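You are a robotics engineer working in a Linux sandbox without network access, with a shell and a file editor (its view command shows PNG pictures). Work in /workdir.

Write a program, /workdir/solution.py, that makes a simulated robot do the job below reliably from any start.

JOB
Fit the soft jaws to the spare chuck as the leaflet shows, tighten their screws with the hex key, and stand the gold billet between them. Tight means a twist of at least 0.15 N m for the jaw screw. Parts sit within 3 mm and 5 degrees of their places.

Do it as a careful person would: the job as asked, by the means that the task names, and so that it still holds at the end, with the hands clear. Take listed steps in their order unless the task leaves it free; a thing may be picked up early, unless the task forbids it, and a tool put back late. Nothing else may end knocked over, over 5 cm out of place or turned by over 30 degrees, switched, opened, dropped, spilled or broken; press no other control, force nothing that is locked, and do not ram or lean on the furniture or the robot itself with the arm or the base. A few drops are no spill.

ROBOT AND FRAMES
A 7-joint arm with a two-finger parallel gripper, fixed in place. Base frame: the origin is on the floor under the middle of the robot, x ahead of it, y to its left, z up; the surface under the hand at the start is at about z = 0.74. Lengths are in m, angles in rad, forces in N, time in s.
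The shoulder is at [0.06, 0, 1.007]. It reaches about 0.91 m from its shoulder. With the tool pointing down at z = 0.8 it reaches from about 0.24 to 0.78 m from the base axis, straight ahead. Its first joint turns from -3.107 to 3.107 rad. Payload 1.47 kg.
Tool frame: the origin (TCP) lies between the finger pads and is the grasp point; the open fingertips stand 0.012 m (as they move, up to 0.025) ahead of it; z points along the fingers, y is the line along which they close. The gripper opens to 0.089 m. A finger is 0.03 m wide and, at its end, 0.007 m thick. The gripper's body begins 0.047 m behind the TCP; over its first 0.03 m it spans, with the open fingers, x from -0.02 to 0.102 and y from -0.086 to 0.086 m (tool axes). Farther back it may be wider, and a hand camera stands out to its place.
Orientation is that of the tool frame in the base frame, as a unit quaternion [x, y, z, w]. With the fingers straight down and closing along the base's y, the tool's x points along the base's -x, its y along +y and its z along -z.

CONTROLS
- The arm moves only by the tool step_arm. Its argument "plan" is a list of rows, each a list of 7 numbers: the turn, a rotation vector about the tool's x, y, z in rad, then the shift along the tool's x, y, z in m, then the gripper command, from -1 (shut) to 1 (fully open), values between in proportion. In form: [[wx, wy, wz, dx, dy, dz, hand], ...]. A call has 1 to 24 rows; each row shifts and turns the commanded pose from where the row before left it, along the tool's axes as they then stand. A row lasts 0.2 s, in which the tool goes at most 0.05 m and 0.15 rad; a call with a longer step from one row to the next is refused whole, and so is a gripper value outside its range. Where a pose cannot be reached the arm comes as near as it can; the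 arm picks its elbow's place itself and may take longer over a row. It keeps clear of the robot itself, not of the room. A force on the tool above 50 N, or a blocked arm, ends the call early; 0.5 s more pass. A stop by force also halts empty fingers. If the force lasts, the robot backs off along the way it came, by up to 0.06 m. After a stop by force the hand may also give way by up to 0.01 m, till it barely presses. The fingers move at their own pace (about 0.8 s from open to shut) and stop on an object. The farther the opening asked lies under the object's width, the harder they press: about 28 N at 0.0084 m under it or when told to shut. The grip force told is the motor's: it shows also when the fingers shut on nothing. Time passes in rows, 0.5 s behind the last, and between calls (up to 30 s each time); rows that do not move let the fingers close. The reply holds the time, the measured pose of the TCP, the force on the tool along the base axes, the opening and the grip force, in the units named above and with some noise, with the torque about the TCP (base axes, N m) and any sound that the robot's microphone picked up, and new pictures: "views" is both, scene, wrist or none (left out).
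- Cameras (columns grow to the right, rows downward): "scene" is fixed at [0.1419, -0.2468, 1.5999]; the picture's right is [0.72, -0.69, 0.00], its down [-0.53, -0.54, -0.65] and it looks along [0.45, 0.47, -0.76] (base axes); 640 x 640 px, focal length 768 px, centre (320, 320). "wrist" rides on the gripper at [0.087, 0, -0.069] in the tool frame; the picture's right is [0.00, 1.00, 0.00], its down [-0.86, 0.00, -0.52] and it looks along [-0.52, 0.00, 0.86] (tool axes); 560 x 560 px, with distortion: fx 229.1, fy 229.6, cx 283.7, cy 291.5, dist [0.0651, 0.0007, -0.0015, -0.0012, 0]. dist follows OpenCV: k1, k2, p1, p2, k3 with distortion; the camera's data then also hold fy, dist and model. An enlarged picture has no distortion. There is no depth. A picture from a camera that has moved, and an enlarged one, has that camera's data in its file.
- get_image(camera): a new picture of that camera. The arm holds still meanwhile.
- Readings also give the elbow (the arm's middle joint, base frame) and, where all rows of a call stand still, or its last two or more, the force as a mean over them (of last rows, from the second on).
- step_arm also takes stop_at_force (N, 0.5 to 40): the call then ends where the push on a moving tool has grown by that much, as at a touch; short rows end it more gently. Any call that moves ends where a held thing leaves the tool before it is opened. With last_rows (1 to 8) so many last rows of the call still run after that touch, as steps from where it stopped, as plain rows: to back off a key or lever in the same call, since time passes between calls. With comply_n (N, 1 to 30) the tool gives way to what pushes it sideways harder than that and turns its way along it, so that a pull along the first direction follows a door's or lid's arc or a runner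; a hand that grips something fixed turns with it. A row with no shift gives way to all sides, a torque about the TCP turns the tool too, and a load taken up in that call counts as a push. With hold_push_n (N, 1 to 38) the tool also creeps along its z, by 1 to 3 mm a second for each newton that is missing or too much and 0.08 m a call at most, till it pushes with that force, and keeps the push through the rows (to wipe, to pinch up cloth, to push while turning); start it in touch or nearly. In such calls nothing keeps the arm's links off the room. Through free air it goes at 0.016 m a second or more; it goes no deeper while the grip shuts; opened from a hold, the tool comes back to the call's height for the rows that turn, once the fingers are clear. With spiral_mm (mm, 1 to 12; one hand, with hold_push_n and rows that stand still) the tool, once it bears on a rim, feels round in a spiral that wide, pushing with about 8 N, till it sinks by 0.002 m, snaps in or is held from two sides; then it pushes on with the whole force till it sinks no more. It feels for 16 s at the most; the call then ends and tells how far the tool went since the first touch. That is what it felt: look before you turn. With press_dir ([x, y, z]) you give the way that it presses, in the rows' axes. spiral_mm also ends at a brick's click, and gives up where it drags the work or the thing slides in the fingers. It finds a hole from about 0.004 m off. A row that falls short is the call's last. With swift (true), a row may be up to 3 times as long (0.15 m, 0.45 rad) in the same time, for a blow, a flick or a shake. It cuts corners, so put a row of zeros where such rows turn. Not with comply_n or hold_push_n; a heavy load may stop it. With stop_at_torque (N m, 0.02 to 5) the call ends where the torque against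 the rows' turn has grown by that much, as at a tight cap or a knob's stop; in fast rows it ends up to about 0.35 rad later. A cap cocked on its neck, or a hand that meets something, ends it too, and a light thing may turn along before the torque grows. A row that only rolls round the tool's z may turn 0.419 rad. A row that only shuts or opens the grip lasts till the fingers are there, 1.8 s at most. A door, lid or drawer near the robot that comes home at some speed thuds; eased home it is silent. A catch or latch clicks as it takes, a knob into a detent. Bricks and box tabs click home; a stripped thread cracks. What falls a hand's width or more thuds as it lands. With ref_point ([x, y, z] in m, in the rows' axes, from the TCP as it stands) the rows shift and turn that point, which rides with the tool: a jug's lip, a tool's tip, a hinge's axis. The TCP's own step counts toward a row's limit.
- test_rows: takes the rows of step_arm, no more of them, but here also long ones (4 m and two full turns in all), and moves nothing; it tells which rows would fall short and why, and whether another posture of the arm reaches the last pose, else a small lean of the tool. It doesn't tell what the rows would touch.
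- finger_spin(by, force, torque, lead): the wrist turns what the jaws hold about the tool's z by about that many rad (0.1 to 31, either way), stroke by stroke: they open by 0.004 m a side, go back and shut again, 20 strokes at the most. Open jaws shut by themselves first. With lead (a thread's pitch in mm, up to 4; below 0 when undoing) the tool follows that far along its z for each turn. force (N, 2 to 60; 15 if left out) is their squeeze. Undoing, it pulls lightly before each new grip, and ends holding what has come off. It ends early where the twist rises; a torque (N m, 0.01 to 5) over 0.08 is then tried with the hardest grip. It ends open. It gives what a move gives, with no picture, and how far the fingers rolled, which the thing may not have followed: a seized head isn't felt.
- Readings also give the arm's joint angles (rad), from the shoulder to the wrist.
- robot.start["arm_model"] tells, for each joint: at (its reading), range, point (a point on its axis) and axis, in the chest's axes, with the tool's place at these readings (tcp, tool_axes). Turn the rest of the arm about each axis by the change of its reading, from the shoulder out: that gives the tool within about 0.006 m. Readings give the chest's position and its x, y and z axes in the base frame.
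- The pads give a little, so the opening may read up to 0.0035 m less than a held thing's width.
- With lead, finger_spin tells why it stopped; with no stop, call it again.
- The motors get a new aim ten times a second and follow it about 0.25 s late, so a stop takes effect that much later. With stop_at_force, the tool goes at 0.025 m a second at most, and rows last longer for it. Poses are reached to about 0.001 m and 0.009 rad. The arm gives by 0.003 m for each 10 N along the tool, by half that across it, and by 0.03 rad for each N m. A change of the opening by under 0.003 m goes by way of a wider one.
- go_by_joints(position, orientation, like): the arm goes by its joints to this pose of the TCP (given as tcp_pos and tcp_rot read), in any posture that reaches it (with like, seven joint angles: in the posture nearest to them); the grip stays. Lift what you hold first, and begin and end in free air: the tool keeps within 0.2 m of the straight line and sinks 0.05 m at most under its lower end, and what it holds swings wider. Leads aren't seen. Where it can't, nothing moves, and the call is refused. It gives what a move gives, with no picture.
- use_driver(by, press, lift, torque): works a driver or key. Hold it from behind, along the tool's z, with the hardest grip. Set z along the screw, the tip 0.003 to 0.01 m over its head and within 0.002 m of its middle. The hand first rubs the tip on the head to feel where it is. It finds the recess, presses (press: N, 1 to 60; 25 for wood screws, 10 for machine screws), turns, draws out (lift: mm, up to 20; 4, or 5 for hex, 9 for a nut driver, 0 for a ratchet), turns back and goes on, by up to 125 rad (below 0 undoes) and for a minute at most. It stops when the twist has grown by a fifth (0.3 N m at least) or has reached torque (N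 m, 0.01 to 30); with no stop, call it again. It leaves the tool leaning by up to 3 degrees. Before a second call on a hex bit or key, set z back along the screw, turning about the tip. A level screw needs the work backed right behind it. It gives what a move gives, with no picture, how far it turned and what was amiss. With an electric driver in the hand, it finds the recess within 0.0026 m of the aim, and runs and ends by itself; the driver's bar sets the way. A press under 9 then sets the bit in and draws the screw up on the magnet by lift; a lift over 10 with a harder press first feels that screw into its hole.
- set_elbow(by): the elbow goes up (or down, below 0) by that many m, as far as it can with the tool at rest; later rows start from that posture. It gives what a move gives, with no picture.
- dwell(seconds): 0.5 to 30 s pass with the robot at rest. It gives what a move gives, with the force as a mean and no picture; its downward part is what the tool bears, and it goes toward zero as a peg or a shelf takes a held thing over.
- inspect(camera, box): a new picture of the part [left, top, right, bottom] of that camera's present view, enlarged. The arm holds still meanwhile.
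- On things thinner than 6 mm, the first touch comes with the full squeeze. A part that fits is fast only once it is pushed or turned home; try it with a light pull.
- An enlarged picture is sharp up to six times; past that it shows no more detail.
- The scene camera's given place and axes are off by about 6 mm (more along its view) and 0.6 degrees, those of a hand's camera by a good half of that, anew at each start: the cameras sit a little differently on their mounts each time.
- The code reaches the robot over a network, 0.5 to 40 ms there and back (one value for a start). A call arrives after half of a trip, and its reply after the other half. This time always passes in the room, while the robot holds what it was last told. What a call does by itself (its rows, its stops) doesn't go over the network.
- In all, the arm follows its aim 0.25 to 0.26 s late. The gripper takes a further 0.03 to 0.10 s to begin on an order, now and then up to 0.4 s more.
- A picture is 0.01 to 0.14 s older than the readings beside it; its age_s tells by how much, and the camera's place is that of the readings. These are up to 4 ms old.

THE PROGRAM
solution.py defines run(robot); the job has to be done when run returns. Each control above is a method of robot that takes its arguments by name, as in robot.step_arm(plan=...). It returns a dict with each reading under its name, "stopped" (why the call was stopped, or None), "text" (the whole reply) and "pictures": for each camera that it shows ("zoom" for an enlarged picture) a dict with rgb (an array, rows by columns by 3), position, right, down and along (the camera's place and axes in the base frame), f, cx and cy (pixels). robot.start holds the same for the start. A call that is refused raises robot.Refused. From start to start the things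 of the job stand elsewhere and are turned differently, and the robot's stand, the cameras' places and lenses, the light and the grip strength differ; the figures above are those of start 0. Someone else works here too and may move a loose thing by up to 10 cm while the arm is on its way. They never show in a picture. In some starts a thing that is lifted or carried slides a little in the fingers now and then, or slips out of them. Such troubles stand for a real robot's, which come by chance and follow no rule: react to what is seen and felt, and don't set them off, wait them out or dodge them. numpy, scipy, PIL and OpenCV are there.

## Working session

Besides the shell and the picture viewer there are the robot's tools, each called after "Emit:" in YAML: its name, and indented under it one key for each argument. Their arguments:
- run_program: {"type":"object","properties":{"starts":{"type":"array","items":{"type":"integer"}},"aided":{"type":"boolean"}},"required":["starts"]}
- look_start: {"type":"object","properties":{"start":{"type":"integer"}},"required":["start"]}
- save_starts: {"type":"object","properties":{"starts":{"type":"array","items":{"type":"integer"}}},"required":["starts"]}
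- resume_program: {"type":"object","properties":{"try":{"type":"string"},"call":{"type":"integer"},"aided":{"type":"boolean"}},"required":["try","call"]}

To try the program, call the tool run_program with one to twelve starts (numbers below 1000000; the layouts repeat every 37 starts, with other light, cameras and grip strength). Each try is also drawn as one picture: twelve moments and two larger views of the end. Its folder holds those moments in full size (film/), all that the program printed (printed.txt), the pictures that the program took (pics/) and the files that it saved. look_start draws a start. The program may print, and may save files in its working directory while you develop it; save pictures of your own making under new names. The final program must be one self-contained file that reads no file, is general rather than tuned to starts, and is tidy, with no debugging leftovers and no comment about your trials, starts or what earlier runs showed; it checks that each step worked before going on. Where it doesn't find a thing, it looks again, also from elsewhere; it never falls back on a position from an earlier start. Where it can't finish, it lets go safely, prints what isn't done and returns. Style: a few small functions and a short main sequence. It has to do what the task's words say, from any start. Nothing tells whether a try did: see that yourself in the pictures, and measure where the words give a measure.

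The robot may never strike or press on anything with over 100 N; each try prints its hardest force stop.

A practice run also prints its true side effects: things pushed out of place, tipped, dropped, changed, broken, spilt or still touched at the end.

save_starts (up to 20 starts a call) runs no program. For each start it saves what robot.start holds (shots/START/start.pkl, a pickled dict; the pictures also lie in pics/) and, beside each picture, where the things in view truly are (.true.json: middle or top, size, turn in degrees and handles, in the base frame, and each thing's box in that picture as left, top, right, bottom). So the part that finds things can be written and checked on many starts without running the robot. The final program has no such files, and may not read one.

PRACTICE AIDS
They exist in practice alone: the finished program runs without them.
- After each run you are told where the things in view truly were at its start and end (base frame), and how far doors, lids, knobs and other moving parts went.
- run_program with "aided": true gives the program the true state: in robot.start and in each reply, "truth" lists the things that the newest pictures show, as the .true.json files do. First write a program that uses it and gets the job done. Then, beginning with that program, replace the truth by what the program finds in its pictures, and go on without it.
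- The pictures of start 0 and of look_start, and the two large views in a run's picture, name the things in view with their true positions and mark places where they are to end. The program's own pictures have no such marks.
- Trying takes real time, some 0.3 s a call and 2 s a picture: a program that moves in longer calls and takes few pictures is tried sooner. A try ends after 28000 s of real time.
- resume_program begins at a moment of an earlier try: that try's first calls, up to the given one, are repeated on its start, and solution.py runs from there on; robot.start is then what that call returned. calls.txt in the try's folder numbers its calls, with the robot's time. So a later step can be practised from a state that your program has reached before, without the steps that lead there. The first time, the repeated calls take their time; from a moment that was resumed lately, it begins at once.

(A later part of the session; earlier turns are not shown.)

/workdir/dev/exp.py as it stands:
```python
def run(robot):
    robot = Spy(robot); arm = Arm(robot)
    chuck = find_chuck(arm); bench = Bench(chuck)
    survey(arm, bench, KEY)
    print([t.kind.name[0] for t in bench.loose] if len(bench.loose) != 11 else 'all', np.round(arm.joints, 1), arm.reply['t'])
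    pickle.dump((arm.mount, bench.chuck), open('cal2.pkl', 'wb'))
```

Emit:
run_program:
  starts: [15,16,17,18,19,20,21,22,24,25,26]
  aided: true

```text
start 15: the program ran to its end; ended at 46 s after 29 calls; force stops 0; side effects: none; picture: runs/018_start15/film.png
truly, at the start (base frame, m): brass drive key middle [0.553, 0.144, 0.749], turned 93.0 degrees; soft jaw middle [0.688, 0.15, 0.755], turned 6.0 degrees; brass drive key middle [0.67, 0.205, 0.749], turned 35.0 degrees; soft jaw middle [0.732, 0.23, 0.755], turned 118.0 degrees; brass drive key middle [0.503, 0.165, 0.749], turned 40.0 degrees; soft jaw middle [0.618, 0.314, 0.755], turned 19.0 degrees; anodized setting billet middle [0.705, -0.197, 0.77], turned -98.0 degrees; jaw screw middle [0.532, -0.224, 0.767], turned -76.0 degrees; jaw screw middle [0.543, -0.269, 0.767], turned -76.0 degrees; jaw screw middle [0.554, -0.314, 0.767], turned -76.0 degrees; screw rack middle [0.543, -0.269, 0.754], turned -76.0 degrees
truly, at the end (base frame, m): brass drive key middle [0.553, 0.144, 0.749], turned 93.0 degrees; soft jaw middle [0.688, 0.15, 0.755], turned 6.0 degrees; brass drive key middle [0.67, 0.205, 0.749], turned 35.0 degrees; soft jaw middle [0.732, 0.23, 0.755], turned 118.0 degrees; brass drive key middle [0.503, 0.165, 0.749], turned 40.0 degrees; soft jaw middle [0.618, 0.314, 0.755], turned 19.0 degrees; anodized setting billet middle [0.705, -0.197, 0.77], turned -98.0 degrees; jaw screw middle [0.532, -0.224, 0.767], turned -76.0 degrees; jaw screw middle [0.543, -0.269, 0.767], turned -76.0 degrees; jaw screw middle [0.554, -0.314, 0.767], turned -76.0 degrees; screw rack middle [0.543, -0.269, 0.754], turned -76.0 degrees; red-handled hex key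 middle [0.805, -0.403, 0.804], turned -83.0 degrees; key holder middle [0.805, -0.403, 0.76], turned -83.0 degrees
all [-1.9  0.8  1.8  1.8 -0.8  1.2 -0.1] 46.4

start 16: the program ran to its end; ended at 49 s after 30 calls; force stops 0; side effects: none; picture: runs/018_start16/film.png
truly, at the start (base frame, m): brass drive key middle [0.423, 0.084, 0.749], turned -32.0 degrees; soft jaw middle [0.615, 0.183, 0.755], turned 10.0 degrees; brass drive key middle [0.442, 0.174, 0.749], turned 35.0 degrees; soft jaw middle [0.706, 0.135, 0.755], turned 142.0 degrees; brass drive key middle [0.598, 0.257, 0.749], turned 45.0 degrees; soft jaw middle [0.695, 0.32, 0.755], turned -108.0 degrees; anodized setting billet middle [0.69, -0.225, 0.77], turned 78.0 degrees; jaw screw middle [0.446, -0.146, 0.767], turned -83.0 degrees; jaw screw middle [0.451, -0.191, 0.767], turned -83.0 degrees; jaw screw middle [0.457, -0.237, 0.767], turned -83.0 degrees; screw rack middle [0.451, -0.191, 0.754], turned -83.0 degrees; red-handled hex key middle [0.667, -0.333, 0.804], turned -126.0 degrees
truly, at the end (base frame, m): brass drive key middle [0.423, 0.084, 0.749], turned -32.0 degrees; soft jaw middle [0.615, 0.183, 0.755], turned 10.0 degrees; brass drive key middle [0.442, 0.174, 0.749], turned 35.0 degrees; soft jaw middle [0.706, 0.135, 0.755], turned 142.0 degrees; brass drive key middle [0.598, 0.257, 0.749], turned 45.0 degrees; soft jaw middle [0.695, 0.32, 0.755], turned -108.0 degrees; anodized setting billet middle [0.69, -0.225, 0.77], turned 78.0 degrees; jaw screw middle [0.446, -0.146, 0.767], turned -83.0 degrees; jaw screw middle [0.451, -0.191, 0.767], turned -83.0 degrees; jaw screw middle [0.457, -0.237, 0.767], turned -83.0 degrees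; red-handled hex key middle [0.667, -0.333, 0.804], turned -126.0 degrees; screw rack middle [0.451, -0.191, 0.754], turned -83.0 degrees; key holder middle [0.667, -0.333, 0.76], turned -126.0 degrees
all [ 0.6 -0.5 -1.   2.1 -0.3  1.  -0.3] 49.0

start 17: the program ran to its end; ended at 47 s after 30 calls; force stops 0; side effects: none; picture: runs/018_start17/film.png
truly, at the start (base frame, m): brass drive key middle [0.465, 0.398, 0.749], turned 8.0 degrees; soft jaw middle [0.601, 0.466, 0.755], turned -17.0 degrees; brass drive key middle [0.582, 0.556, 0.749], turned 2.0 degrees; soft jaw middle [0.672, 0.547, 0.755], turned 4.0 degrees; brass drive key middle [0.414, 0.545, 0.749], turned 43.0 degrees; soft jaw middle [0.621, 0.648, 0.755], turned -10.0 degrees; anodized setting billet middle [0.64, 0.058, 0.77], turned -85.0 degrees; jaw screw middle [0.501, 0.071, 0.767], turned -93.0 degrees; jaw screw middle [0.499, 0.025, 0.767], turned -93.0 degrees; jaw screw middle [0.497, -0.021, 0.767], turned -93.0 degrees; screw rack middle [0.499, 0.025, 0.754], turned -93.0 degrees
truly, at the end (base frame, m): brass drive key middle [0.465, 0.398, 0.749], turned 8.0 degrees; soft jaw middle [0.601, 0.466, 0.755], turned -17.0 degrees; soft jaw middle [0.672, 0.547, 0.755], turned 4.0 degrees; anodized setting billet middle [0.64, 0.058, 0.77], turned -85.0 degrees; jaw screw middle [0.501, 0.071, 0.767], turned -93.0 degrees; jaw screw middle [0.499, 0.025, 0.767], turned -93.0 degrees; jaw screw middle [0.497, -0.021, 0.767], turned -93.0 degrees; red-handled hex key middle [0.553, -0.14, 0.804], turned -98.0 degrees; screw rack middle [0.499, 0.025, 0.754], turned -93.0 degrees; key holder middle [0.553, -0.14, 0.76], turned -98.0 degrees
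all [-0.  -0.5  0.1  2.3  0.   0.9  0. ] 47.4

start 18: the program ran to its end; ended at 47 s after 30 calls; force stops 0; side effects: none; picture: runs/018_start18/film.png
truly, at the start (base frame, m): brass drive key middle [0.552, 0.394, 0.749], turned 21.0 degrees; soft jaw middle [0.655, 0.41, 0.755], turned 96.0 degrees; brass drive key middle [0.439, 0.403, 0.749], turned 85.0 degrees; soft jaw middle [0.618, 0.489, 0.755], turned -14.0 degrees; brass drive key middle [0.502, 0.503, 0.749], turned -28.0 degrees; soft jaw middle [0.594, 0.571, 0.755], turned 0.0 degrees; anodized setting billet middle [0.636, 0.02, 0.77], turned 84.0 degrees; jaw screw middle [0.448, 0.127, 0.767], turned -55.0 degrees; jaw screw middle [0.474, 0.089, 0.767], turned -55.0 degrees; jaw screw middle [0.501, 0.052, 0.767], turned -55.0 degrees; screw rack middle [0.474, 0.089, 0.754], turned -55.0 degrees
truly, at the end (base frame, m): brass drive key middle [0.552, 0.394, 0.749], turned 21.0 degrees; soft jaw middle [0.655, 0.41, 0.755], turned 96.0 degrees; brass drive key middle [0.439, 0.403, 0.749], turned 85.0 degrees; soft jaw middle [0.618, 0.489, 0.755], turned -14.0 degrees; brass drive key middle [0.502, 0.503, 0.749], turned -28.0 degrees; soft jaw middle [0.594, 0.571, 0.755], turned 0.0 degrees; anodized setting billet middle [0.636, 0.02, 0.77], turned 84.0 degrees; jaw screw middle [0.448, 0.127, 0.767], turned -55.0 degrees; jaw screw middle [0.474, 0.089, 0.767], turned -55.0 degrees; jaw screw middle [0.501, 0.052, 0.767], turned -55.0 degrees; red-handled hex key middle [0.714, -0.042, 0.804], turned -90.0 degrees; screw rack middle [0.474, 0.089, 0.754], turned -55.0 degrees; key holder middle [0.714, -0.042, 0.76], turned -90.0 degrees
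all [-0.2 -0.5  0.   2.3  0.1  0.9 -0.2] 46.5

start 19: the program ran to its end; ended at 47 s after 30 calls; force stops 0; side effects: none; picture: runs/018_start19/film.png
truly, at the start (base frame, m): brass drive key middle [0.497, 0.419, 0.749], turned 177.0 degrees; soft jaw middle [0.63, 0.399, 0.755], turned 10.0 degrees; brass drive key middle [0.632, 0.483, 0.749], turned -37.0 degrees; soft jaw middle [0.723, 0.398, 0.755], turned -39.0 degrees; brass drive key middle [0.481, 0.493, 0.749], turned 13.0 degrees; soft jaw middle [0.745, 0.471, 0.755], turned -3.0 degrees; anodized setting billet middle [0.723, 0.04, 0.77], turned -90.0 degrees; jaw screw middle [0.622, 0.026, 0.767], turned -111.0 degrees; jaw screw middle [0.606, -0.017, 0.767], turned -111.0 degrees; jaw screw middle [0.59, -0.06, 0.767], turned -111.0 degrees; screw rack middle [0.606, -0.017, 0.754], turned -111.0 degrees; red-handled hex key middle [0.737, -0.074, 0.804], turned -129.0 degrees; key holder middle [0.737, -0.074, 0.76], turned -129.0 degrees
truly, at the end (base frame, m): brass drive key middle [0.497, 0.419, 0.749], turned 177.0 degrees; soft jaw middle [0.63, 0.399, 0.755], turned 10.0 degrees; brass drive key middle [0.632, 0.483, 0.749], turned -37.0 degrees; soft jaw middle [0.723, 0.398, 0.755], turned -39.0 degrees; brass drive key middle [0.481, 0.493, 0.749], turned 13.0 degrees; soft jaw middle [0.745, 0.471, 0.755], turned -3.0 degrees; anodized setting billet middle [0.723, 0.04, 0.77], turned -90.0 degrees; jaw screw middle [0.622, 0.026, 0.767], turned -111.0 degrees; jaw screw middle [0.606, -0.017, 0.767], turned -111.0 degrees; jaw screw middle [0.59, -0.06, 0.767], turned -111.0 degrees; screw rack middle [0.606, -0.017, 0.754], turned -111.0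 degrees; red-handled hex key middle [0.737, -0.074, 0.804], turned -129.0 degrees; key holder middle [0.737, -0.074, 0.76], turned -129.0 degrees
all [-0.4 -0.5  0.2  2.3  0.2  0.9 -0.3] 47.2

start 20: the program crashed; ended at 37 s after 21 calls; force stops 0; side effects: none; picture: runs/018_start20/film.png
truly, at the start (base frame, m): brass drive key middle [0.49, 0.337, 0.749], turned -134.0 degrees; soft jaw middle [0.639, 0.33, 0.755], turned 30.0 degrees; brass drive key middle [0.449, 0.398, 0.749], turned 132.0 degrees; soft jaw middle [0.627, 0.418, 0.755], turned -32.0 degrees; brass drive key middle [0.489, 0.394, 0.749], turned 118.0 degrees; soft jaw middle [0.719, 0.526, 0.755], turned 50.0 degrees; anodized setting billet middle [0.738, -0.037, 0.77], turned -114.0 degrees; jaw screw middle [0.647, 0.002, 0.767], turned -87.0 degrees; jaw screw middle [0.65, -0.044, 0.767], turned -87.0 degrees; jaw screw middle [0.652, -0.09, 0.767], turned -87.0 degrees
truly, at the end (base frame, m): brass drive key middle [0.49, 0.337, 0.749], turned -134.0 degrees; soft jaw middle [0.639, 0.33, 0.755], turned 30.0 degrees; brass drive key middle [0.449, 0.398, 0.749], turned 132.0 degrees; soft jaw middle [0.627, 0.418, 0.755], turned -32.0 degrees; brass drive key middle [0.489, 0.394, 0.749], turned 118.0 degrees; soft jaw middle [0.719, 0.526, 0.755], turned 50.0 degrees; anodized setting billet middle [0.738, -0.037, 0.77], turned -114.0 degrees; jaw screw middle [0.647, 0.002, 0.767], turned -87.0 degrees; jaw screw middle [0.65, -0.044, 0.767], turned -87.0 degrees; jaw screw middle [0.652, -0.09, 0.767], turned -87.0 degrees; leaflet middle [0.862, 0.243, 0.873], turned -74.0 degrees
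   [15 t=26.5 step_arm]  {'out of reach, approached as far as the arm can': 'row 14 (row 14: the arm is stretched; short by 0.01 m and 0.087 rad)'} p [0.6328, 0.1384, 0.9066] gap 0.0888
   [21 t=36.8 step_arm]  {'out of reach, approached as far as the arm can': 'row 20 (row 20: joint 6, 7 at its end (1 is at the shoulder); short by 0.008 m and 0.035 rad)'} p [0.5141, 0.3264, 1.0239] gap 0.0888
Traceback (most recent call last):
  File "solution.py", line 819, in run
    survey(arm, bench, KEY)
    ~~~~~~^^^^^^^^^^^^^^^^^
  File "solution.py", line 659, in survey
    views = [overview(arm, bench, 0, y) for y in (0.24, 0, -0.26)]
             ~~~~~~~~^^^^^^^^^^^^^^^^^^
  File "solution.py", line 653, in overview
    travel(arm, bench, goal)
    ~~~~~~^^^^^^^^^^^^^^^^^^
  File "solution.py", line 709, in travel
    raise Retry(arm.reply["stopped"] or "the arm fell short")
<run_path>.Retry: the arm fell short

start 21: the program ran to its end; ended at 50 s after 30 calls; force stops 0; side effects: none; picture: runs/018_start21/film.png
truly, at the start (base frame, m): brass drive key middle [0.43, -0.463, 0.749], turned -94.0 degrees; soft jaw middle [0.438, -0.648, 0.755], turned -50.0 degrees; brass drive key middle [0.51, -0.495, 0.749], turned -136.0 degrees; soft jaw middle [0.511, -0.607, 0.755], turned -87.0 degrees; brass drive key middle [0.454, -0.547, 0.749], turned 86.0 degrees; soft jaw middle [0.589, -0.583, 0.755], turned -60.0 degrees; anodized setting billet middle [0.08, -0.661, 0.77], turned 177.0 degrees; jaw screw middle [0.066, -0.551, 0.767], turned 149.0 degrees; jaw screw middle [0.026, -0.528, 0.767], turned 149.0 degrees; jaw screw middle [-0.013, -0.504, 0.767], turned 149.0 degrees
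truly, at the end (base frame, m): brass drive key middle [0.43, -0.463, 0.749], turned -94.0 degrees; soft jaw middle [0.438, -0.648, 0.755], turned -50.0 degrees; brass drive key middle [0.51, -0.495, 0.749], turned -136.0 degrees; soft jaw middle [0.511, -0.607, 0.755], turned -87.0 degrees; brass drive key middle [0.454, -0.547, 0.749], turned 86.0 degrees; soft jaw middle [0.589, -0.583, 0.755], turned -60.0 degrees; anodized setting billet middle [0.08, -0.661, 0.77], turned 177.0 degrees; jaw screw middle [0.066, -0.551, 0.767], turned 149.0 degrees; jaw screw middle [0.026, -0.528, 0.767], turned 149.0 degrees; jaw screw middle [-0.013, -0.504, 0.767], turned 149.0 degrees; red-handled hex key middle [-0.104, -0.626, 0.804], turned -173.0 degrees; screw rack middle [0.026, -0.528, 0.754], turned 149.0 degrees; key holder middle [-0.104, -0.626, 0.76], turned -173.0 degrees
all [-1.7 -0.4  0.   2.3  0.1  0.9 -0.2] 49.8

start 22: the program ran to its end; ended at 50 s after 30 calls; force stops 0; side effects: none; picture: runs/018_start22/film.png
truly, at the start (base frame, m): brass drive key middle [0.491, 0.253, 0.749], turned -32.0 degrees; soft jaw middle [0.757, 0.299, 0.755], turned -12.0 degrees; brass drive key middle [0.649, 0.369, 0.749], turned 143.0 degrees; soft jaw middle [0.733, 0.386, 0.755], turned 169.0 degrees; brass drive key middle [0.564, 0.457, 0.749], turned 27.0 degrees; soft jaw middle [0.68, 0.451, 0.755], turned -17.0 degrees; anodized setting billet middle [0.716, -0.115, 0.77], turned -116.0 degrees; jaw screw middle [0.503, -0.04, 0.767], turned -110.0 degrees; jaw screw middle [0.487, -0.083, 0.767], turned -110.0 degrees; jaw screw middle [0.471, -0.126, 0.767], turned -110.0 degrees; screw rack middle [0.487, -0.083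, 0.754], turned -110.0 degrees; red-handled hex key middle [0.706, -0.249, 0.804], turned -74.0 degrees; key holder middle [0.706, -0.249, 0.76], turned -74.0 degrees
truly, at the end (base frame, m): brass drive key middle [0.491, 0.253, 0.749], turned -32.0 degrees; soft jaw middle [0.757, 0.299, 0.755], turned -12.0 degrees; brass drive key middle [0.649, 0.369, 0.749], turned 143.0 degrees; soft jaw middle [0.733, 0.386, 0.755], turned 169.0 degrees; brass drive key middle [0.564, 0.457, 0.749], turned 27.0 degrees; soft jaw middle [0.68, 0.451, 0.755], turned -17.0 degrees; anodized setting billet middle [0.716, -0.115, 0.77], turned -116.0 degrees; jaw screw middle [0.503, -0.04, 0.767], turned -110.0 degrees; jaw screw middle [0.487, -0.083, 0.767], turned -110.0 degrees; jaw screw middle [0.471, -0.126, 0.767], turned -110.0 degrees; red-handled hex key middle [0.706, -0.249, 0.804], turned -74.0 degrees; screw rack middle [0.487, -0.083, 0.754], turned -110.0 degrees; key holder middle [0.706, -0.249, 0.76], turned -74.0 degrees
all [-0.7 -0.2  0.4  2.1  0.3  0.9 -0.5] 49.5

start 24: the program ran to its end; ended at 51 s after 30 calls; force stops 0; side effects: none; picture: runs/018_start24/film.png
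truly, at the start (base frame, m): brass drive key middle [0.464, -0.467, 0.749], turned -84.0 degrees; soft jaw middle [0.437, -0.624, 0.755], turned -104.0 degrees; brass drive key middle [0.434, -0.377, 0.749], turned -116.0 degrees; soft jaw middle [0.438, -0.54, 0.755], turned -178.0 degrees; brass drive key middle [0.587, -0.555, 0.749], turned -50.0 degrees; soft jaw middle [0.567, -0.67, 0.755], turned -62.0 degrees; anodized setting billet middle [0.101, -0.583, 0.77], turned -54.0 degrees; jaw screw middle [0.088, -0.441, 0.767], turned -168.0 degrees; jaw screw middle [0.043, -0.45, 0.767], turned -168.0 degrees; jaw screw middle [-0.002, -0.46, 0.767], turned -168.0 degrees
truly, at the end (base frame, m): brass drive key middle [0.464, -0.467, 0.749], turned -84.0 degrees; soft jaw middle [0.437, -0.624, 0.755], turned -104.0 degrees; brass drive key middle [0.434, -0.377, 0.749], turned -116.0 degrees; soft jaw middle [0.438, -0.54, 0.755], turned -178.0 degrees; brass drive key middle [0.587, -0.555, 0.749], turned -50.0 degrees; soft jaw middle [0.567, -0.67, 0.755], turned -62.0 degrees; anodized setting billet middle [0.101, -0.583, 0.77], turned -54.0 degrees; jaw screw middle [0.088, -0.441, 0.767], turned -168.0 degrees; jaw screw middle [0.043, -0.45, 0.767], turned -168.0 degrees; jaw screw middle [-0.002, -0.46, 0.767], turned -168.0 degrees; red-handled hex key middle [-0.124, -0.528, 0.804], turned 152.0 degrees; screw rack middle [0.043, -0.45, 0.754], turned -168.0 degrees; key holder middle [-0.124, -0.528, 0.76], turned 152.0 degrees
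all [-1.8 -0.4  0.1  2.3  0.1  0.9 -0.2] 50.7

start 25: the program ran to its end; ended at 46 s after 29 calls; force stops 0; side effects: none; picture: runs/018_start25/film.png
truly, at the start (base frame, m): brass drive key middle [0.351, -0.41, 0.749], turned -130.0 degrees; soft jaw middle [0.343, -0.682, 0.755], turned -51.0 degrees; brass drive key middle [0.443, -0.608, 0.749], turned -102.0 degrees; soft jaw middle [0.432, -0.701, 0.755], turned -67.0 degrees; brass drive key middle [0.405, -0.484, 0.749], turned -61.0 degrees; soft jaw middle [0.559, -0.576, 0.755], turned 93.0 degrees; anodized setting billet middle [0.009, -0.662, 0.77], turned 160.0 degrees; jaw screw middle [0.036, -0.483, 0.767], turned -148.0 degrees; jaw screw middle [-0.002, -0.507, 0.767], turned -148.0 degrees; jaw screw middle [-0.041, -0.532, 0.767], turned -148.0 degrees; screw rack middle [-0.002, -0.507, 0.754], turned -148.0 degrees; red-handled hex key middle [-0.128, -0.694, 0.804], turned 173.0 degrees; key holder middle [-0.128, -0.694, 0.76], turned 173.0 degrees
truly, at the end (base frame, m): brass drive key middle [0.351, -0.41, 0.749], turned -130.0 degrees; soft jaw middle [0.343, -0.682, 0.755], turned -51.0 degrees; brass drive key middle [0.443, -0.608, 0.749], turned -102.0 degrees; soft jaw middle [0.432, -0.701, 0.755], turned -67.0 degrees; brass drive key middle [0.405, -0.484, 0.749], turned -61.0 degrees; soft jaw middle [0.559, -0.576, 0.755], turned 93.0 degrees; anodized setting billet middle [0.009, -0.662, 0.77], turned 160.0 degrees; jaw screw middle [0.036, -0.483, 0.767], turned -148.0 degrees; jaw screw middle [-0.002, -0.507, 0.767], turned -148.0 degrees; jaw screw middle [-0.041, -0.532, 0.767], turned -148.0 degrees; screw rack middle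 [-0.002, -0.507, 0.754], turned -148.0 degrees; red-handled hex key middle [-0.128, -0.694, 0.804], turned 173.0 degrees; key holder middle [-0.128, -0.694, 0.76], turned 173.0 degrees
all [-2.  -0.4  0.2  2.3  0.2  0.9 -0.4] 46.0

start 26: the program crashed; ended at 37 s after 21 calls; force stops 0; side effects: none; picture: runs/018_start26/film.png
truly, at the start (base frame, m): brass drive key middle [0.44, 0.272, 0.749], turned -10.0 degrees; soft jaw middle [0.665, 0.346, 0.755], turned 129.0 degrees; brass drive key middle [0.53, 0.362, 0.749], turned -148.0 degrees; soft jaw middle [0.732, 0.44, 0.755], turned 14.0 degrees; brass drive key middle [0.597, 0.362, 0.749], turned 16.0 degrees; soft jaw middle [0.627, 0.479, 0.755], turned 6.0 degrees; anodized setting billet middle [0.648, -0.034, 0.77], turned -9.0 degrees; jaw screw middle [0.42, 0.091, 0.767], turned -62.0 degrees; jaw screw middle [0.442, 0.051, 0.767], turned -62.0 degrees; jaw screw middle [0.463, 0.01, 0.767], turned -62.0 degrees; screw rack middle [0.442, 0.051, 0.754], turned -62.0 degrees
truly, at the end (base frame, m): brass drive key middle [0.44, 0.272, 0.749], turned -10.0 degrees; soft jaw middle [0.665, 0.346, 0.755], turned 129.0 degrees; brass drive key middle [0.53, 0.362, 0.749], turned -148.0 degrees; soft jaw middle [0.732, 0.44, 0.755], turned 14.0 degrees; brass drive key middle [0.597, 0.362, 0.749], turned 16.0 degrees; soft jaw middle [0.627, 0.479, 0.755], turned 6.0 degrees; anodized setting billet middle [0.648, -0.034, 0.77], turned -9.0 degrees; jaw screw middle [0.42, 0.091, 0.767], turned -62.0 degrees; jaw screw middle [0.442, 0.051, 0.767], turned -62.0 degrees; jaw screw middle [0.463, 0.01, 0.767], turned -62.0 degrees; screw rack middle [0.442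, 0.051, 0.754], turned -62.0 degrees; leaflet middle [0.839, 0.167, 0.873], turned -88.0 degrees
   [15 t=26.3 step_arm]  {'out of reach, approached as far as the arm can': 'row 14 (row 14: the arm is stretched; short by 0.01 m and 0.087 rad)'} p [0.632, 0.1349, 0.9066] gap 0.089
   [21 t=36.6 step_arm]  {'out of reach, approached as far as the arm can': 'row 21 (row 21: joint 6, 7 at its end (1 is at the shoulder); short by 0.016 m and 0.07 rad)'} p [0.5107, 0.3336, 1.0241] gap 0.089
Traceback (most recent call last):
  File "solution.py", line 819, in run
    survey(arm, bench, KEY)
    ~~~~~~^^^^^^^^^^^^^^^^^
  File "solution.py", line 659, in survey
    views = [overview(arm, bench, 0, y) for y in (0.24, 0, -0.26)]
             ~~~~~~~~^^^^^^^^^^^^^^^^^^
  File "solution.py", line 653, in overview
    travel(arm, bench, goal)
    ~~~~~~^^^^^^^^^^^^^^^^^^
  File "solution.py", line 709, in travel
    raise Retry(arm.reply["stopped"] or "the arm fell short")
<run_path>.Retry: the arm fell short
```

```bash
cd /workdir && ls && ls src dev && cat dev/build.sh && cat src/a_geometry.py src/b_arm.py
```

```text
__pycache__
dev
pics
runs
shots
solution.py
src
start0
tmp
dev:
ba0.py
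base0.py
base1.py
build.sh
dbg.py
exp.py
lib.py
meas.py
meas2.py
sheet.py
t.py
tsurvey.py
vis0.py

src:
a_geometry.py
b_arm.py
c_vision.py
d_things.py
f_find.py
g_survey.py
h_plan.py
#!/bin/bash
cd /workdir
cat src/[a-z]_*.py dev/dbg.py "${1:-dev/exp.py}" > solution.py && python3 -m py_compile solution.py
"""Fit the soft jaws to the spare chuck, tighten their screws and stand the billet between them."""
from contextlib import suppress
from dataclasses import dataclass
from itertools import product

import cv2
import numpy as np
from numpy.linalg import inv, norm
from scipy.ndimage import gaussian_filter1d
from scipy.optimize import least_squares
from scipy.spatial.transform import Rotation


class Retry(Exception):
    """A step went wrong in a way that a fresh look may put right."""


class Unfinished(Exception):
    """The job cannot go on."""


# ---------------------------------------------------------------- geometry

def turn(vector):
    return Rotation.from_rotvec(vector).as_matrix()


def frame(position=(0, 0, 0), axes=np.eye(3)):
    pose = np.eye(4)
    pose[:3, :3], pose[:3, 3] = axes, position
    return pose


def upright(x=0.0, y=0.0, z=0.0, yaw=0.0):
    return frame([x, y, z], turn([0, 0, yaw]))


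def screwed(shift=(0, 0, 0), rotation=(0, 0, 0)):
    return frame(shift, turn(rotation))


def raised(pose, height):
    return frame([0, 0, height]) @ pose


def carry(pose, points):
    return np.asarray(points) @ pose[:3, :3].T + pose[:3, 3]


def heading(pose):
    return np.arctan2(pose[1, 0], pose[0, 0])


def apart(a, b):
    """Distance and angle between two poses."""
    return norm(a[:3, 3] - b[:3, 3]), Rotation.from_matrix(a[:3, :3].T @ b[:3, :3]).magnitude()


def pointing_down(yaw, tilt=0.0):
    """Tool axes with the camera towards yaw; a positive tilt lifts the camera."""
    return turn([0, 0, yaw]) @ np.diag([1.0, -1, -1]) @ turn([0, tilt, 0])


def rod(radius, z0, z1, x=0.0, count=32):
    a = np.arange(count) * 2 * np.pi / count
    return np.array([[x + radius * np.cos(t), radius * np.sin(t), z] for z in (z0, z1) for t in a])


def block(x0, x1, half, z0, z1, bevel=0.0):
    return np.array([[x + sx * bevel * (k != 0), sy * (half - bevel * (k != 1)), z + sz * bevel * (k != 2)]
                     for x, sx in ((x0, 1), (x1, -1)) for sy in (-1, 1) for z, sz in ((z0, 1), (z1, -1))
                     for k in range(3)])


def lattice(low, high, spacing):
    """Points on the faces of a box."""
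    lines = [np.linspace(a, b, int(np.ceil(abs(b - a) / spacing)) + 1) for a, b in zip(low, high)]
    points = np.stack(np.meshgrid(*lines), -1).reshape(-1, 3)
    return points[((points == low) | (points == high)).any(1)]


# ---------------------------------------------------------------- the arm

SHOULDER = np.array([0.06, 0.0, 1.007])
REACH = 0.645
TWIST = 2.8
OPEN = 0.089


def fingertip(gap):
    """How far the fingertips stand ahead of the TCP at this opening."""
    return np.sqrt(0.055 ** 2 - (gap / 2 - 0.0085) ** 2) - 0.030


def to_polar(poses):
    """Bearing, radius, height, twist and the two parts of the lean of tool poses, as seen from the shoulder."""
    x, y, z = (poses[:, :3, 3] - SHOULDER * [1, 1, 0]).T
    bearing = np.arctan2(y, x)
    axes = turn(np.outer(-bearing, [0, 0, 1])) @ poses[:, :3, :3]
    hinge = np.cross([0, 0, -1], axes[:, :, 2])
    lean = hinge / np.sinc(np.arccos(np.clip(-axes[:, 2, 2], -0.99, 1)) / np.pi)[:, None]
    level = turn(-lean) @ axes
    return np.c_[bearing, np.hypot(x, y), z, np.arctan2(level[:, 1, 0], level[:, 0, 0]), lean[:, :2]]


def from_polar(row):
    bearing, radius, z, twist, *lean = row
    return upright(*SHOULDER[:2], 0, bearing) @ frame([radius, 0, z], turn([*lean, 0]) @ pointing_down(twist))


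def wrists(poses):
    """Where the arm's wrist is at these tool poses."""
    along = poses[:, :3, 2]
    flange = poses[:, :3, 3] - 0.2468 * along
    across = flange - SHOULDER - along * ((flange - SHOULDER) * along).sum(1, keepdims=True)
    return flange - 0.076 * across / norm(across, axis=1, keepdims=True)


def reachable(poses):
    _, radius, _, twist, roll, _ = to_polar(poses).T
    return (norm(wrists(poses) - SHOULDER, axis=1) < REACH) & (np.abs(twist) < TWIST - np.abs(roll) / 2) & (radius > 0.27)


def bearing_of(point):
    return np.arctan2(point[1] - SHOULDER[1], point[0] - SHOULDER[0])


def hand_shape(gap, shut):
    """Points on the hand as it closes from gap to shut, and how far each is to stay from other things."""
    y, tip = gap / 2, fingertip(shut)
    finger = np.r_[lattice((-0.015, y, tip - 0.012), (0.015, y + 0.007, tip), 0.0076),
                   lattice((-0.015, y, tip - 0.030), (0.015, y + 0.013, tip - 0.020), 0.015),
                   lattice((-0.018, y + 0.008, tip - 0.050), (0.018, y + 0.025, tip - 0.038), 0.018)]
    body = np.r_[lattice((-0.02, -y - 0.042, -0.077), (0.02, y + 0.042, -0.047), 0.03),
                 lattice((0.065, -0.025, -0.105), (0.108, 0.025, -0.047), 0.025),
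                 lattice((-0.04, -0.065, -0.15), (0.04, 0.065, -0.08), 0.04),
                 lattice((-0.068, -0.03, -0.15), (-0.06, 0.03, -0.095), 0.03),
                 lattice((-0.045, -0.045, -0.29), (0.045, 0.045, -0.19), 0.05)]
    return np.r_[finger, finger * [1, -1, 1], body], np.r_[np.full(2 * len(finger), 0.0019), np.full(len(body), 0.005)]


def line(start, end, step):
    """Poses along the straight way from start to end, one for each row."""
    distance, angle = apart(start, end)
    count = int(max(distance / step, angle / 0.1)) + 1
    rotation = Rotation.from_matrix(start[:3, :3].T @ end[:3, :3]).as_rotvec()
    return [frame(start[:3, 3] + s * (end - start)[:3, 3], start[:3, :3] @ turn(s * rotation))
            for s in np.arange(1, count + 1) / count]


def sweep(corners, pace=1.0):
    """Poses along a way round the shoulder through these polar corners, one for each row."""
    path = []
    for a, b in zip(corners, corners[1:]):
        d = b - a
        length = norm([d[0] * max(a[1], b[1]), d[1], d[2]])
        count = int(max(length / 0.04, (abs(d[0]) + norm(d[3:])) / 0.125) / pace) + 1
        path += [from_polar(a + d * s / count) for s in range(1, count + 1)]


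class Arm:
    """Keeps track of the measured pose and of the commanded one, from which the rows count."""

    def __init__(self, robot):
        self.robot, self.hand, self.mount = robot, 1.0, np.eye(4)
        self.note(robot.start)
        self.aim = self.pose
        self.lens = robot.start["pictures"]["wrist"]
        self.camera = inv(self.pose) @ View(self.lens).pose

    def note(self, reply):
        self.reply, self.gap, self.joints = reply, reply["finger_gap"], reply["joint angles"]
        self.pose = frame(reply["tcp_pos"], Rotation.from_quat(reply["tcp_rot"]).as_matrix())

    def act(self, control, **arguments):
        """Call a control that leaves the tool at a place of its own choosing."""
        self.note(getattr(self.robot, control)(**arguments))
        self.aim = self.pose

    def polar(self):
        """The commanded pose in polar terms, with the twist on the side that the last joint is on."""
        row = to_polar(self.aim[None])[0]
        row[3] += 2 * np.pi * np.round((-self.joints[6] - row[3]) / (2 * np.pi))
        return row

    def follow(self, path, **limits):
        """Go through these poses; False if the arm was stopped or fell short."""
        for first in range(0, len(path), 24):
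            rows = []
            for pose in path[first:first + 24]:
                step, self.aim = inv(self.aim) @ pose, pose
                rows.append([*Rotation.from_matrix(step[:3, :3]).as_rotvec().tolist(), *step[:3, 3].tolist(), self.hand])
            self.note(self.robot.step_arm(plan=rows, **limits))
            distance, angle = apart(self.pose, self.aim)
            if self.reply["stopped"] or distance > 0.008 or angle > 0.04:
                self.aim = self.pose
                return False
        return True

    def move(self, pose, step=0.03, **limits):
        return self.follow(line(self.aim, pose, step), **limits)

    def settle(self, pose, within=0.0004):
        """Go to a pose and take out what the joints miss it by."""
        self.move(pose)
        for _ in range(12):
            miss = (pose - self.pose)[:3, 3]
            twist = Rotation.from_matrix(self.pose[:3, :3].T @ pose[:3, :3]).as_rotvec()
            if norm(miss * [1, 1, 0.5]) < within and norm(twist) < 0.01:
                break
            self.move(frame(0.7 * miss) @ self.aim @ screwed(rotation=0.5 * twist))

    def grip(self, gap):
        self.hand = float(np.clip(2 * gap / OPEN - 1, -1, 1))
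        self.note(self.robot.step_arm(plan=[[0, 0, 0, 0, 0, 0, self.hand]]))

    def photograph(self, box):
        self.note(self.robot.dwell(seconds=0.5))
        return View(self.robot.inspect(camera="wrist", box=box)["pictures"]["zoom"], self.mount)

    def look_at(self, points, margin):
        """An enlarged picture of these points and of a margin round them."""
        local = carry(inv(self.pose @ self.camera), points)
        pixels = local[:, :2] / local[:, 2:] * self.lens["f"] + [self.lens["cx"], self.lens["cy"]]
        edge = len(self.lens["rgb"]) - 1
        half = np.clip(np.ptp(pixels, axis=0).max() / 2 + margin * self.lens["f"] / local[:, 2].mean(), 46, edge / 2)
        middle = np.clip((pixels.min(0) + pixels.max(0)) / 2, half, edge - half)
        return self.photograph([int(v) for v in (*(middle - half), *(middle + half))])

    def viewpoint(self, point, axes, distance):
        """The tool pose from which the camera has this point ahead of the fingers, at this distance."""
        return frame(point - axes @ (self.camera[:3, 3] + distance * np.array([-0.22, 0, 0.975])), axes)
```

```bash
cd /workdir && cat src/c_vision.py src/d_things.py
```

```text
# ---------------------------------------------------------------- seeing

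class View:
    """A picture without distortion, and the camera that took it."""

    def __init__(self, picture, mount=np.eye(4)):
        self.rgb = cv2.GaussianBlur(picture["rgb"].astype(np.float32), (0, 0), 0.7)
        axes = np.stack([picture["right"], picture["down"], picture["along"]], 1)
        self.told = frame(picture["position"], Rotation.from_matrix(axes).as_matrix())
        self.pose = self.told @ mount
        self.focal, self.centre = picture["f"], np.array([picture["cx"], picture["cy"]])
        self.tints = {}

    def project(self, points):
        local = (np.asarray(points) - self.pose[:3, 3]) @ self.pose[:3, :3]
        return local[..., :2] / np.maximum(local[..., 2:], 0.001) * self.focal + self.centre

    def point_at(self, pixel, z):
        ray = self.pose[:3, :3] @ [*(pixel - self.centre) / self.focal, 1]
        return self.pose[:3, 3] + ray * (z - self.pose[2, 3]) / ray[2]

    def grain(self, point):
        """Metres for each pixel at a point."""
        return max((point - self.pose[:3, 3]) @ self.pose[:3, 2], 0.02) / self.focal

    def tint(self, name):
        """A picture of ratios, so that its steps depend neither on brightness nor on colour cast."""
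        if name not in self.tints:
            r, g, b = np.log(self.rgb + 12).transpose(2, 0, 1)
            light = (r + g + b) / 3
            self.tints[name] = {"dark": -light, "either": light, "gold": g - b, "red": r - g,
                                "steel": b - r + light / 2, "pale": b - r}[name]
        return self.tints[name]


def sample(image, pixels):
    pixels = (pixels - 0.5).astype(np.float32)
    return cv2.remap(image, pixels[..., 0], pixels[..., 1], cv2.INTER_LINEAR,
                     borderMode=cv2.BORDER_CONSTANT, borderValue=np.nan)


def rim(pixels, spacing):
    """Points along the hull of these pixels, as blends of them, and the outward normals there."""
    a = cv2.convexHull(pixels.astype(np.float32), returnPoints=False)[:, 0]
    b = np.roll(a, -1)
    length = norm(pixels[b] - pixels[a], axis=1) + 1e-9
    ends = np.cumsum(length)
    count = int(np.clip(ends[-1] / spacing, 16, 120))
    at = (np.arange(count) + 0.5) * ends[-1] / count
    side = np.searchsorted(ends, at)
    share = ((ends[side] - at) / length[side])[:, None]
    unit = np.eye(len(pixels))
    normal = ((pixels[b] - pixels[a]) / length[:, None])[side] @ [[0, -1], [1, 0]]
    return share * unit[a[side]] + (1 - share) * unit[b[side]], normal


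def outlines(view, shapes, spacing=5.0):
    """For each convex shape (corners, tint) the part of its rim that borders on none of the others."""
    pixels = [view.project(corners) for corners, _ in shapes]
    rims = [rim(p, spacing) for p in pixels]
    for k, (blend, normal) in enumerate(rims):
        free = np.ones(len(blend), bool)
        for j, (other, outward) in enumerate(rims):
            if j != k and "either" not in (shapes[k][1], shapes[j][1]):
                beyond = (blend @ pixels[k] + 1.5 * normal)[:, None] - other @ pixels[j]
                free &= (beyond * outward).sum(2).max(1) > 0
        if free.any():
            yield k, blend[free], normal[free]


def find_steps(view, tint, pixels, normal, reach):
    """Offset and strength of the sharpest step in a tint along each normal."""
    offsets = np.arange(-np.ceil(reach) - 3, np.ceil(reach) + 3.1, 0.5)
    tangent = normal @ [[0, 1], [-1, 0]]
    profile = np.mean([sample(view.tint(tint), (pixels + t * tangent)[:, None] + offsets[:, None] * normal[:, None])
                       for t in (-1.5, 0, 1.5)], 0)
    slope = np.nan_to_num(-2 * gaussian_filter1d(profile, 1.5, axis=1, order=1, mode="nearest", truncate=3))
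    slope = np.abs(slope) if tint == "either" else slope
    liking = np.exp(-0.5 * (offsets / reach) ** 2) * (np.abs(offsets) <= reach + 0.5)
    best = np.clip(np.argmax(slope * liking, 1), 1, len(offsets) - 2)
    before, peak, after = (slope[np.arange(len(best)), best + d] for d in (-1, 0, 1))
    shift = np.clip(0.5 * (after - before) / np.maximum(2 * peak - before - after, 1e-6), -1, 1)
    return offsets[best] + 0.5 * shift, peak


def fit(views, shapes_at, spread, reaches, mount_at=None):
    """The parameters that lay the outlines of shapes_at(x) on edges, and the share of the outlines that finds one.

    The parameters start at zero and are expected within spread; mount_at(x) also lets the camera's mount vary.
    """
    spread = np.asarray(spread, float)

    def misses(x):
        for view in views if mount_at else ():
            view.pose = view.told @ mount_at(x)
        shapes = shapes_at(x)
        return np.concatenate([((view.project(blend @ shapes[k][0]) - edge) * normal).sum(1) * grain
                               for view, k, blend, normal, edge, grain in edges])

    x = np.zeros(len(spread))
    for reach in reaches:
        shapes, edges, weights, slack = shapes_at(x), [], [], []
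        for view in views:
            for k, blend, normal in outlines(view, shapes):
                corners, tint = shapes[k]
                grain, pixels = view.grain(corners.mean(0)), view.project(blend @ corners)
                offset, strength = find_steps(view, tint, pixels, normal, max(reach / grain, 1.5))
                edges.append((view, k, blend, normal, pixels + offset[:, None] * normal, grain))
                weights += list(np.clip((strength - 0.005) / 0.015, 0, 1))
                slack += [max(0.0005, grain)] * len(pixels)
        x = least_squares(lambda x: np.r_[misses(x) * weights, 0.0003 * x / spread], x, x_scale=spread,
                          loss="cauchy", f_scale=max(reach / 4, 0.00015), max_nfev=10).x
        share = np.mean((np.abs(misses(x)) < slack) * weights)
    return x, share


def contrast(view, shapes, shifts, width):
    """How well the shapes stand out from what lies round them, for each of these shifts of their place."""
    scores = []
    for k, blend, normal in outlines(view, shapes, 8.0):
        corners, tint = shapes[k]
        pixels = view.project(blend @ corners + shifts[:, None])
        across = normal * max(width / view.grain(corners.mean(0)), 1.3)
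        step = sample(view.tint(tint), pixels - across) - sample(view.tint(tint), pixels + across)
        scores.append(np.tanh(np.nan_to_num(np.abs(step) if tint == "either" else step) / 0.2))
    return np.hstack(scores).mean(1)


def search(view, candidates, span, width):
    """The candidate thing that stands out best when shifted by up to span, and its contrast."""
    steps = np.arange(-span, span + width / 2, width)
    shifts = np.array([[x, y, 0] for x in steps for y in steps])
    scores = np.array([contrast(view, thing.shapes(), shifts, width) for thing in candidates])
    best, shift = np.unravel_index(scores.argmax(), scores.shape)
    return candidates[best].moved(*shifts[shift]), scores.max()


def refine(views, thing, reaches=(0.002, 0.001, 0.0005)):
    """The thing shifted and turned on its support to match the views, and the share of its outline that does."""
    x, share = fit(views, lambda x: thing.moved(x[0], x[1], 0, x[2]).shapes(), [0.005, 0.005, 0.2], reaches)
    return thing.moved(x[0], x[1], 0, x[2]), share


# ---------------------------------------------------------------- the things of the job

NOMINAL_FACE = 0.806
# Heights over the chuck's face and distances from its middle.
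TABLE, MASTER_TOP, KEY_FOOT, STEP, JAW_TOP = -0.066, 0.014, 0.006, 0.028, 0.044
SCREW_LOOSE, SCREW_HOME = 0.0123, 0.0045
HOLE, POCKET = 0.040, 0.063


@dataclass(frozen=True, eq=False)
class Kind:
    """A sort of thing: convex parts in its own frame (z up, origin at its foot), each with the tint that marks it."""
    name: str
    parts: list
    turns: int = 1            # how many turns about z look alike; 0 if it is round
    hold: tuple = ()          # corners of the box that the pads are to cover
    stand: tuple = ()         # radius and height of the stand in whose hole it is kept
    falls: tuple = ()         # turns that lay it on its other sides


@dataclass(frozen=True, eq=False)
class Thing:
    kind: Kind
    pose: np.ndarray
    sunk: float = 0.0         # how much of its foot is hidden in a hole

    def corners(self):
        return carry(self.pose, np.vstack([corners for corners, _ in self.kind.parts]))

    def middle(self):
        corners = self.corners()
        return (corners.min(0) + corners.max(0)) / 2

    def moved(self, x, y, z=0.0, yaw=0.0):
        pivot = self.middle()
        return Thing(self.kind, upright(*pivot + [x, y, z], yaw) @ frame(-pivot) @ self.pose, self.sunk)

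    def stands(self):
        """The stand that it is kept in, as an obstacle."""
        if not (self.sunk and self.kind.stand):
            return []
        radius, height = self.kind.stand
        return [solid(raised(self.pose, self.sunk - height), [radius, radius, height], rounded=True)]

    def solids(self):
        for corners, _ in self.kind.parts:
            low, high = corners.min(0), corners.max(0)
            yield solid(self.pose @ frame((low + high) / 2), (high - low) / 2, rounded=self.kind.turns == 0)

    def shapes(self):
        """What a camera can make out. Bright steel mirrors the bench in all faces but the upper ones."""
        up = np.round(self.pose[2, :3] / np.abs(self.pose[2, :3]).max() * 0.501)
        shapes = []
        for corners, tint in self.kind.parts:
            if tint == "steel":
                corners = corners[corners @ up > (corners @ up).max() - 0.0002]
            if len(corners) > 3 and (tint != "either" or up[2] > 0):
                shapes.append((carry(self.pose, np.maximum(corners, [-1, -1, self.sunk or -1])), tint))
        return shapes


def solid(pose, half, rounded=False):
    """A box, or an upright cylinder, as an obstacle."""
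    return inv(pose), np.array(half), half[0] * rounded


def distances(points, solids):
    """The distance of each point from each solid, zero inside."""
    into, half, radius = map(np.array, zip(*solids))
    beyond = np.abs(np.tensordot(points, into[:, :3, :3], (-1, 2)) + into[:, :3, 3]) - half
    across = np.hypot(np.maximum(beyond[..., 0] + radius, 0), np.maximum(beyond[..., 1] + radius, 0)) - radius
    return np.hypot(np.maximum(across, 0), np.maximum(beyond[..., 2], 0))


def resting(kind, point, rotation=(0, 0, 0)):
    """A thing of this kind, turned so, that rests with its middle over a point; upright, it is in its stand."""
    thing = Thing(kind, screwed(rotation=rotation))
    if kind.stand and not any(rotation):
        return Thing(kind, frame(point + np.array([0, 0, 0.006])), kind.stand[1] - 0.006)
    return thing.moved(*point - np.array([*thing.middle()[:2], thing.corners()[:, 2].min()]))


def threefold(corners, tint):
    return [(carry(upright(yaw=k * 2 * np.pi / 3), corners), tint) for k in range(3)]


NOSE = np.array([[x, side * y, z] for x, y in ((-0.027, 0.008), (-0.017, 0.0146)) for side in (-1, 1) for z in (0, 0.014)])
CHUCK = Kind("chuck", threefold(block(0.0262, 0.0815, 0.014, 0, MASTER_TOP, 0.0008), "dark")
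             + threefold(rod(0.0076, 0, 0, -0.058), "dark"), 3)
LEAFLET = Kind("leaflet", [(np.array([[x, y, x * 1.6] for x in (0, 0.08) for y in (-0.21, 0.21)]), "pale")])
QUARTER = np.pi / 2
KEY = Kind("key", [(block(-0.011, 0.011, 0.006, 0, 0.018, 0.0014), "gold")], 2,
           hold=((-0.011, -0.006, 0.002), (0.011, 0.006, 0.018)), falls=((QUARTER, 0, 0), (0, QUARTER, 0)))
JAW = Kind("soft jaw", [(block(-0.0167, 0.0397, 0.0147, 0, 0.030), "steel"), (NOSE, "steel"),
                        (rod(0.008, 0.030, 0.030), "either")], 1,
           hold=((-0.017, -0.015, 0.010), (0.040, 0.015, 0.030)),
           falls=((QUARTER, 0, 0), (-QUARTER, 0, 0), (np.pi, 0, 0)))
SCREW = Kind("screw", [(rod(0.0064, 0.035, 0.0428), "dark"), (rod(0.0039, 0, 0.035), "dark")], 0,
             hold=((-0.0065, -0.0065, 0.035), (0.0065, 0.0065, 0.043)), stand=(0.034, 0.028), falls=((0, 1.5, 0),))
HEX_KEY = Kind("hex key", [(block(-0.04, 0.04, 0.009, 0.097, 0.116, 0.003), "red"), (rod(0.003, 0, 0.097), "dark")], 2,
               hold=((-0.04, -0.009, 0.078), (0.04, 0.009, 0.116)), stand=(0.045, 0.040), falls=((1.51, 0, 0),))
BILLET = Kind("billet", [(np.r_[rod(0.022, 0.001, 0.059), rod(0.021, 0, 0.060)], "gold")], 0,
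              hold=((-0.022, -0.022, 0.030), (0.022, 0.022, 0.060)), falls=((0, QUARTER, 0),))
STOCK = {HEX_KEY: 1, BILLET: 1, JAW: 3, KEY: 3, SCREW: 3}
```

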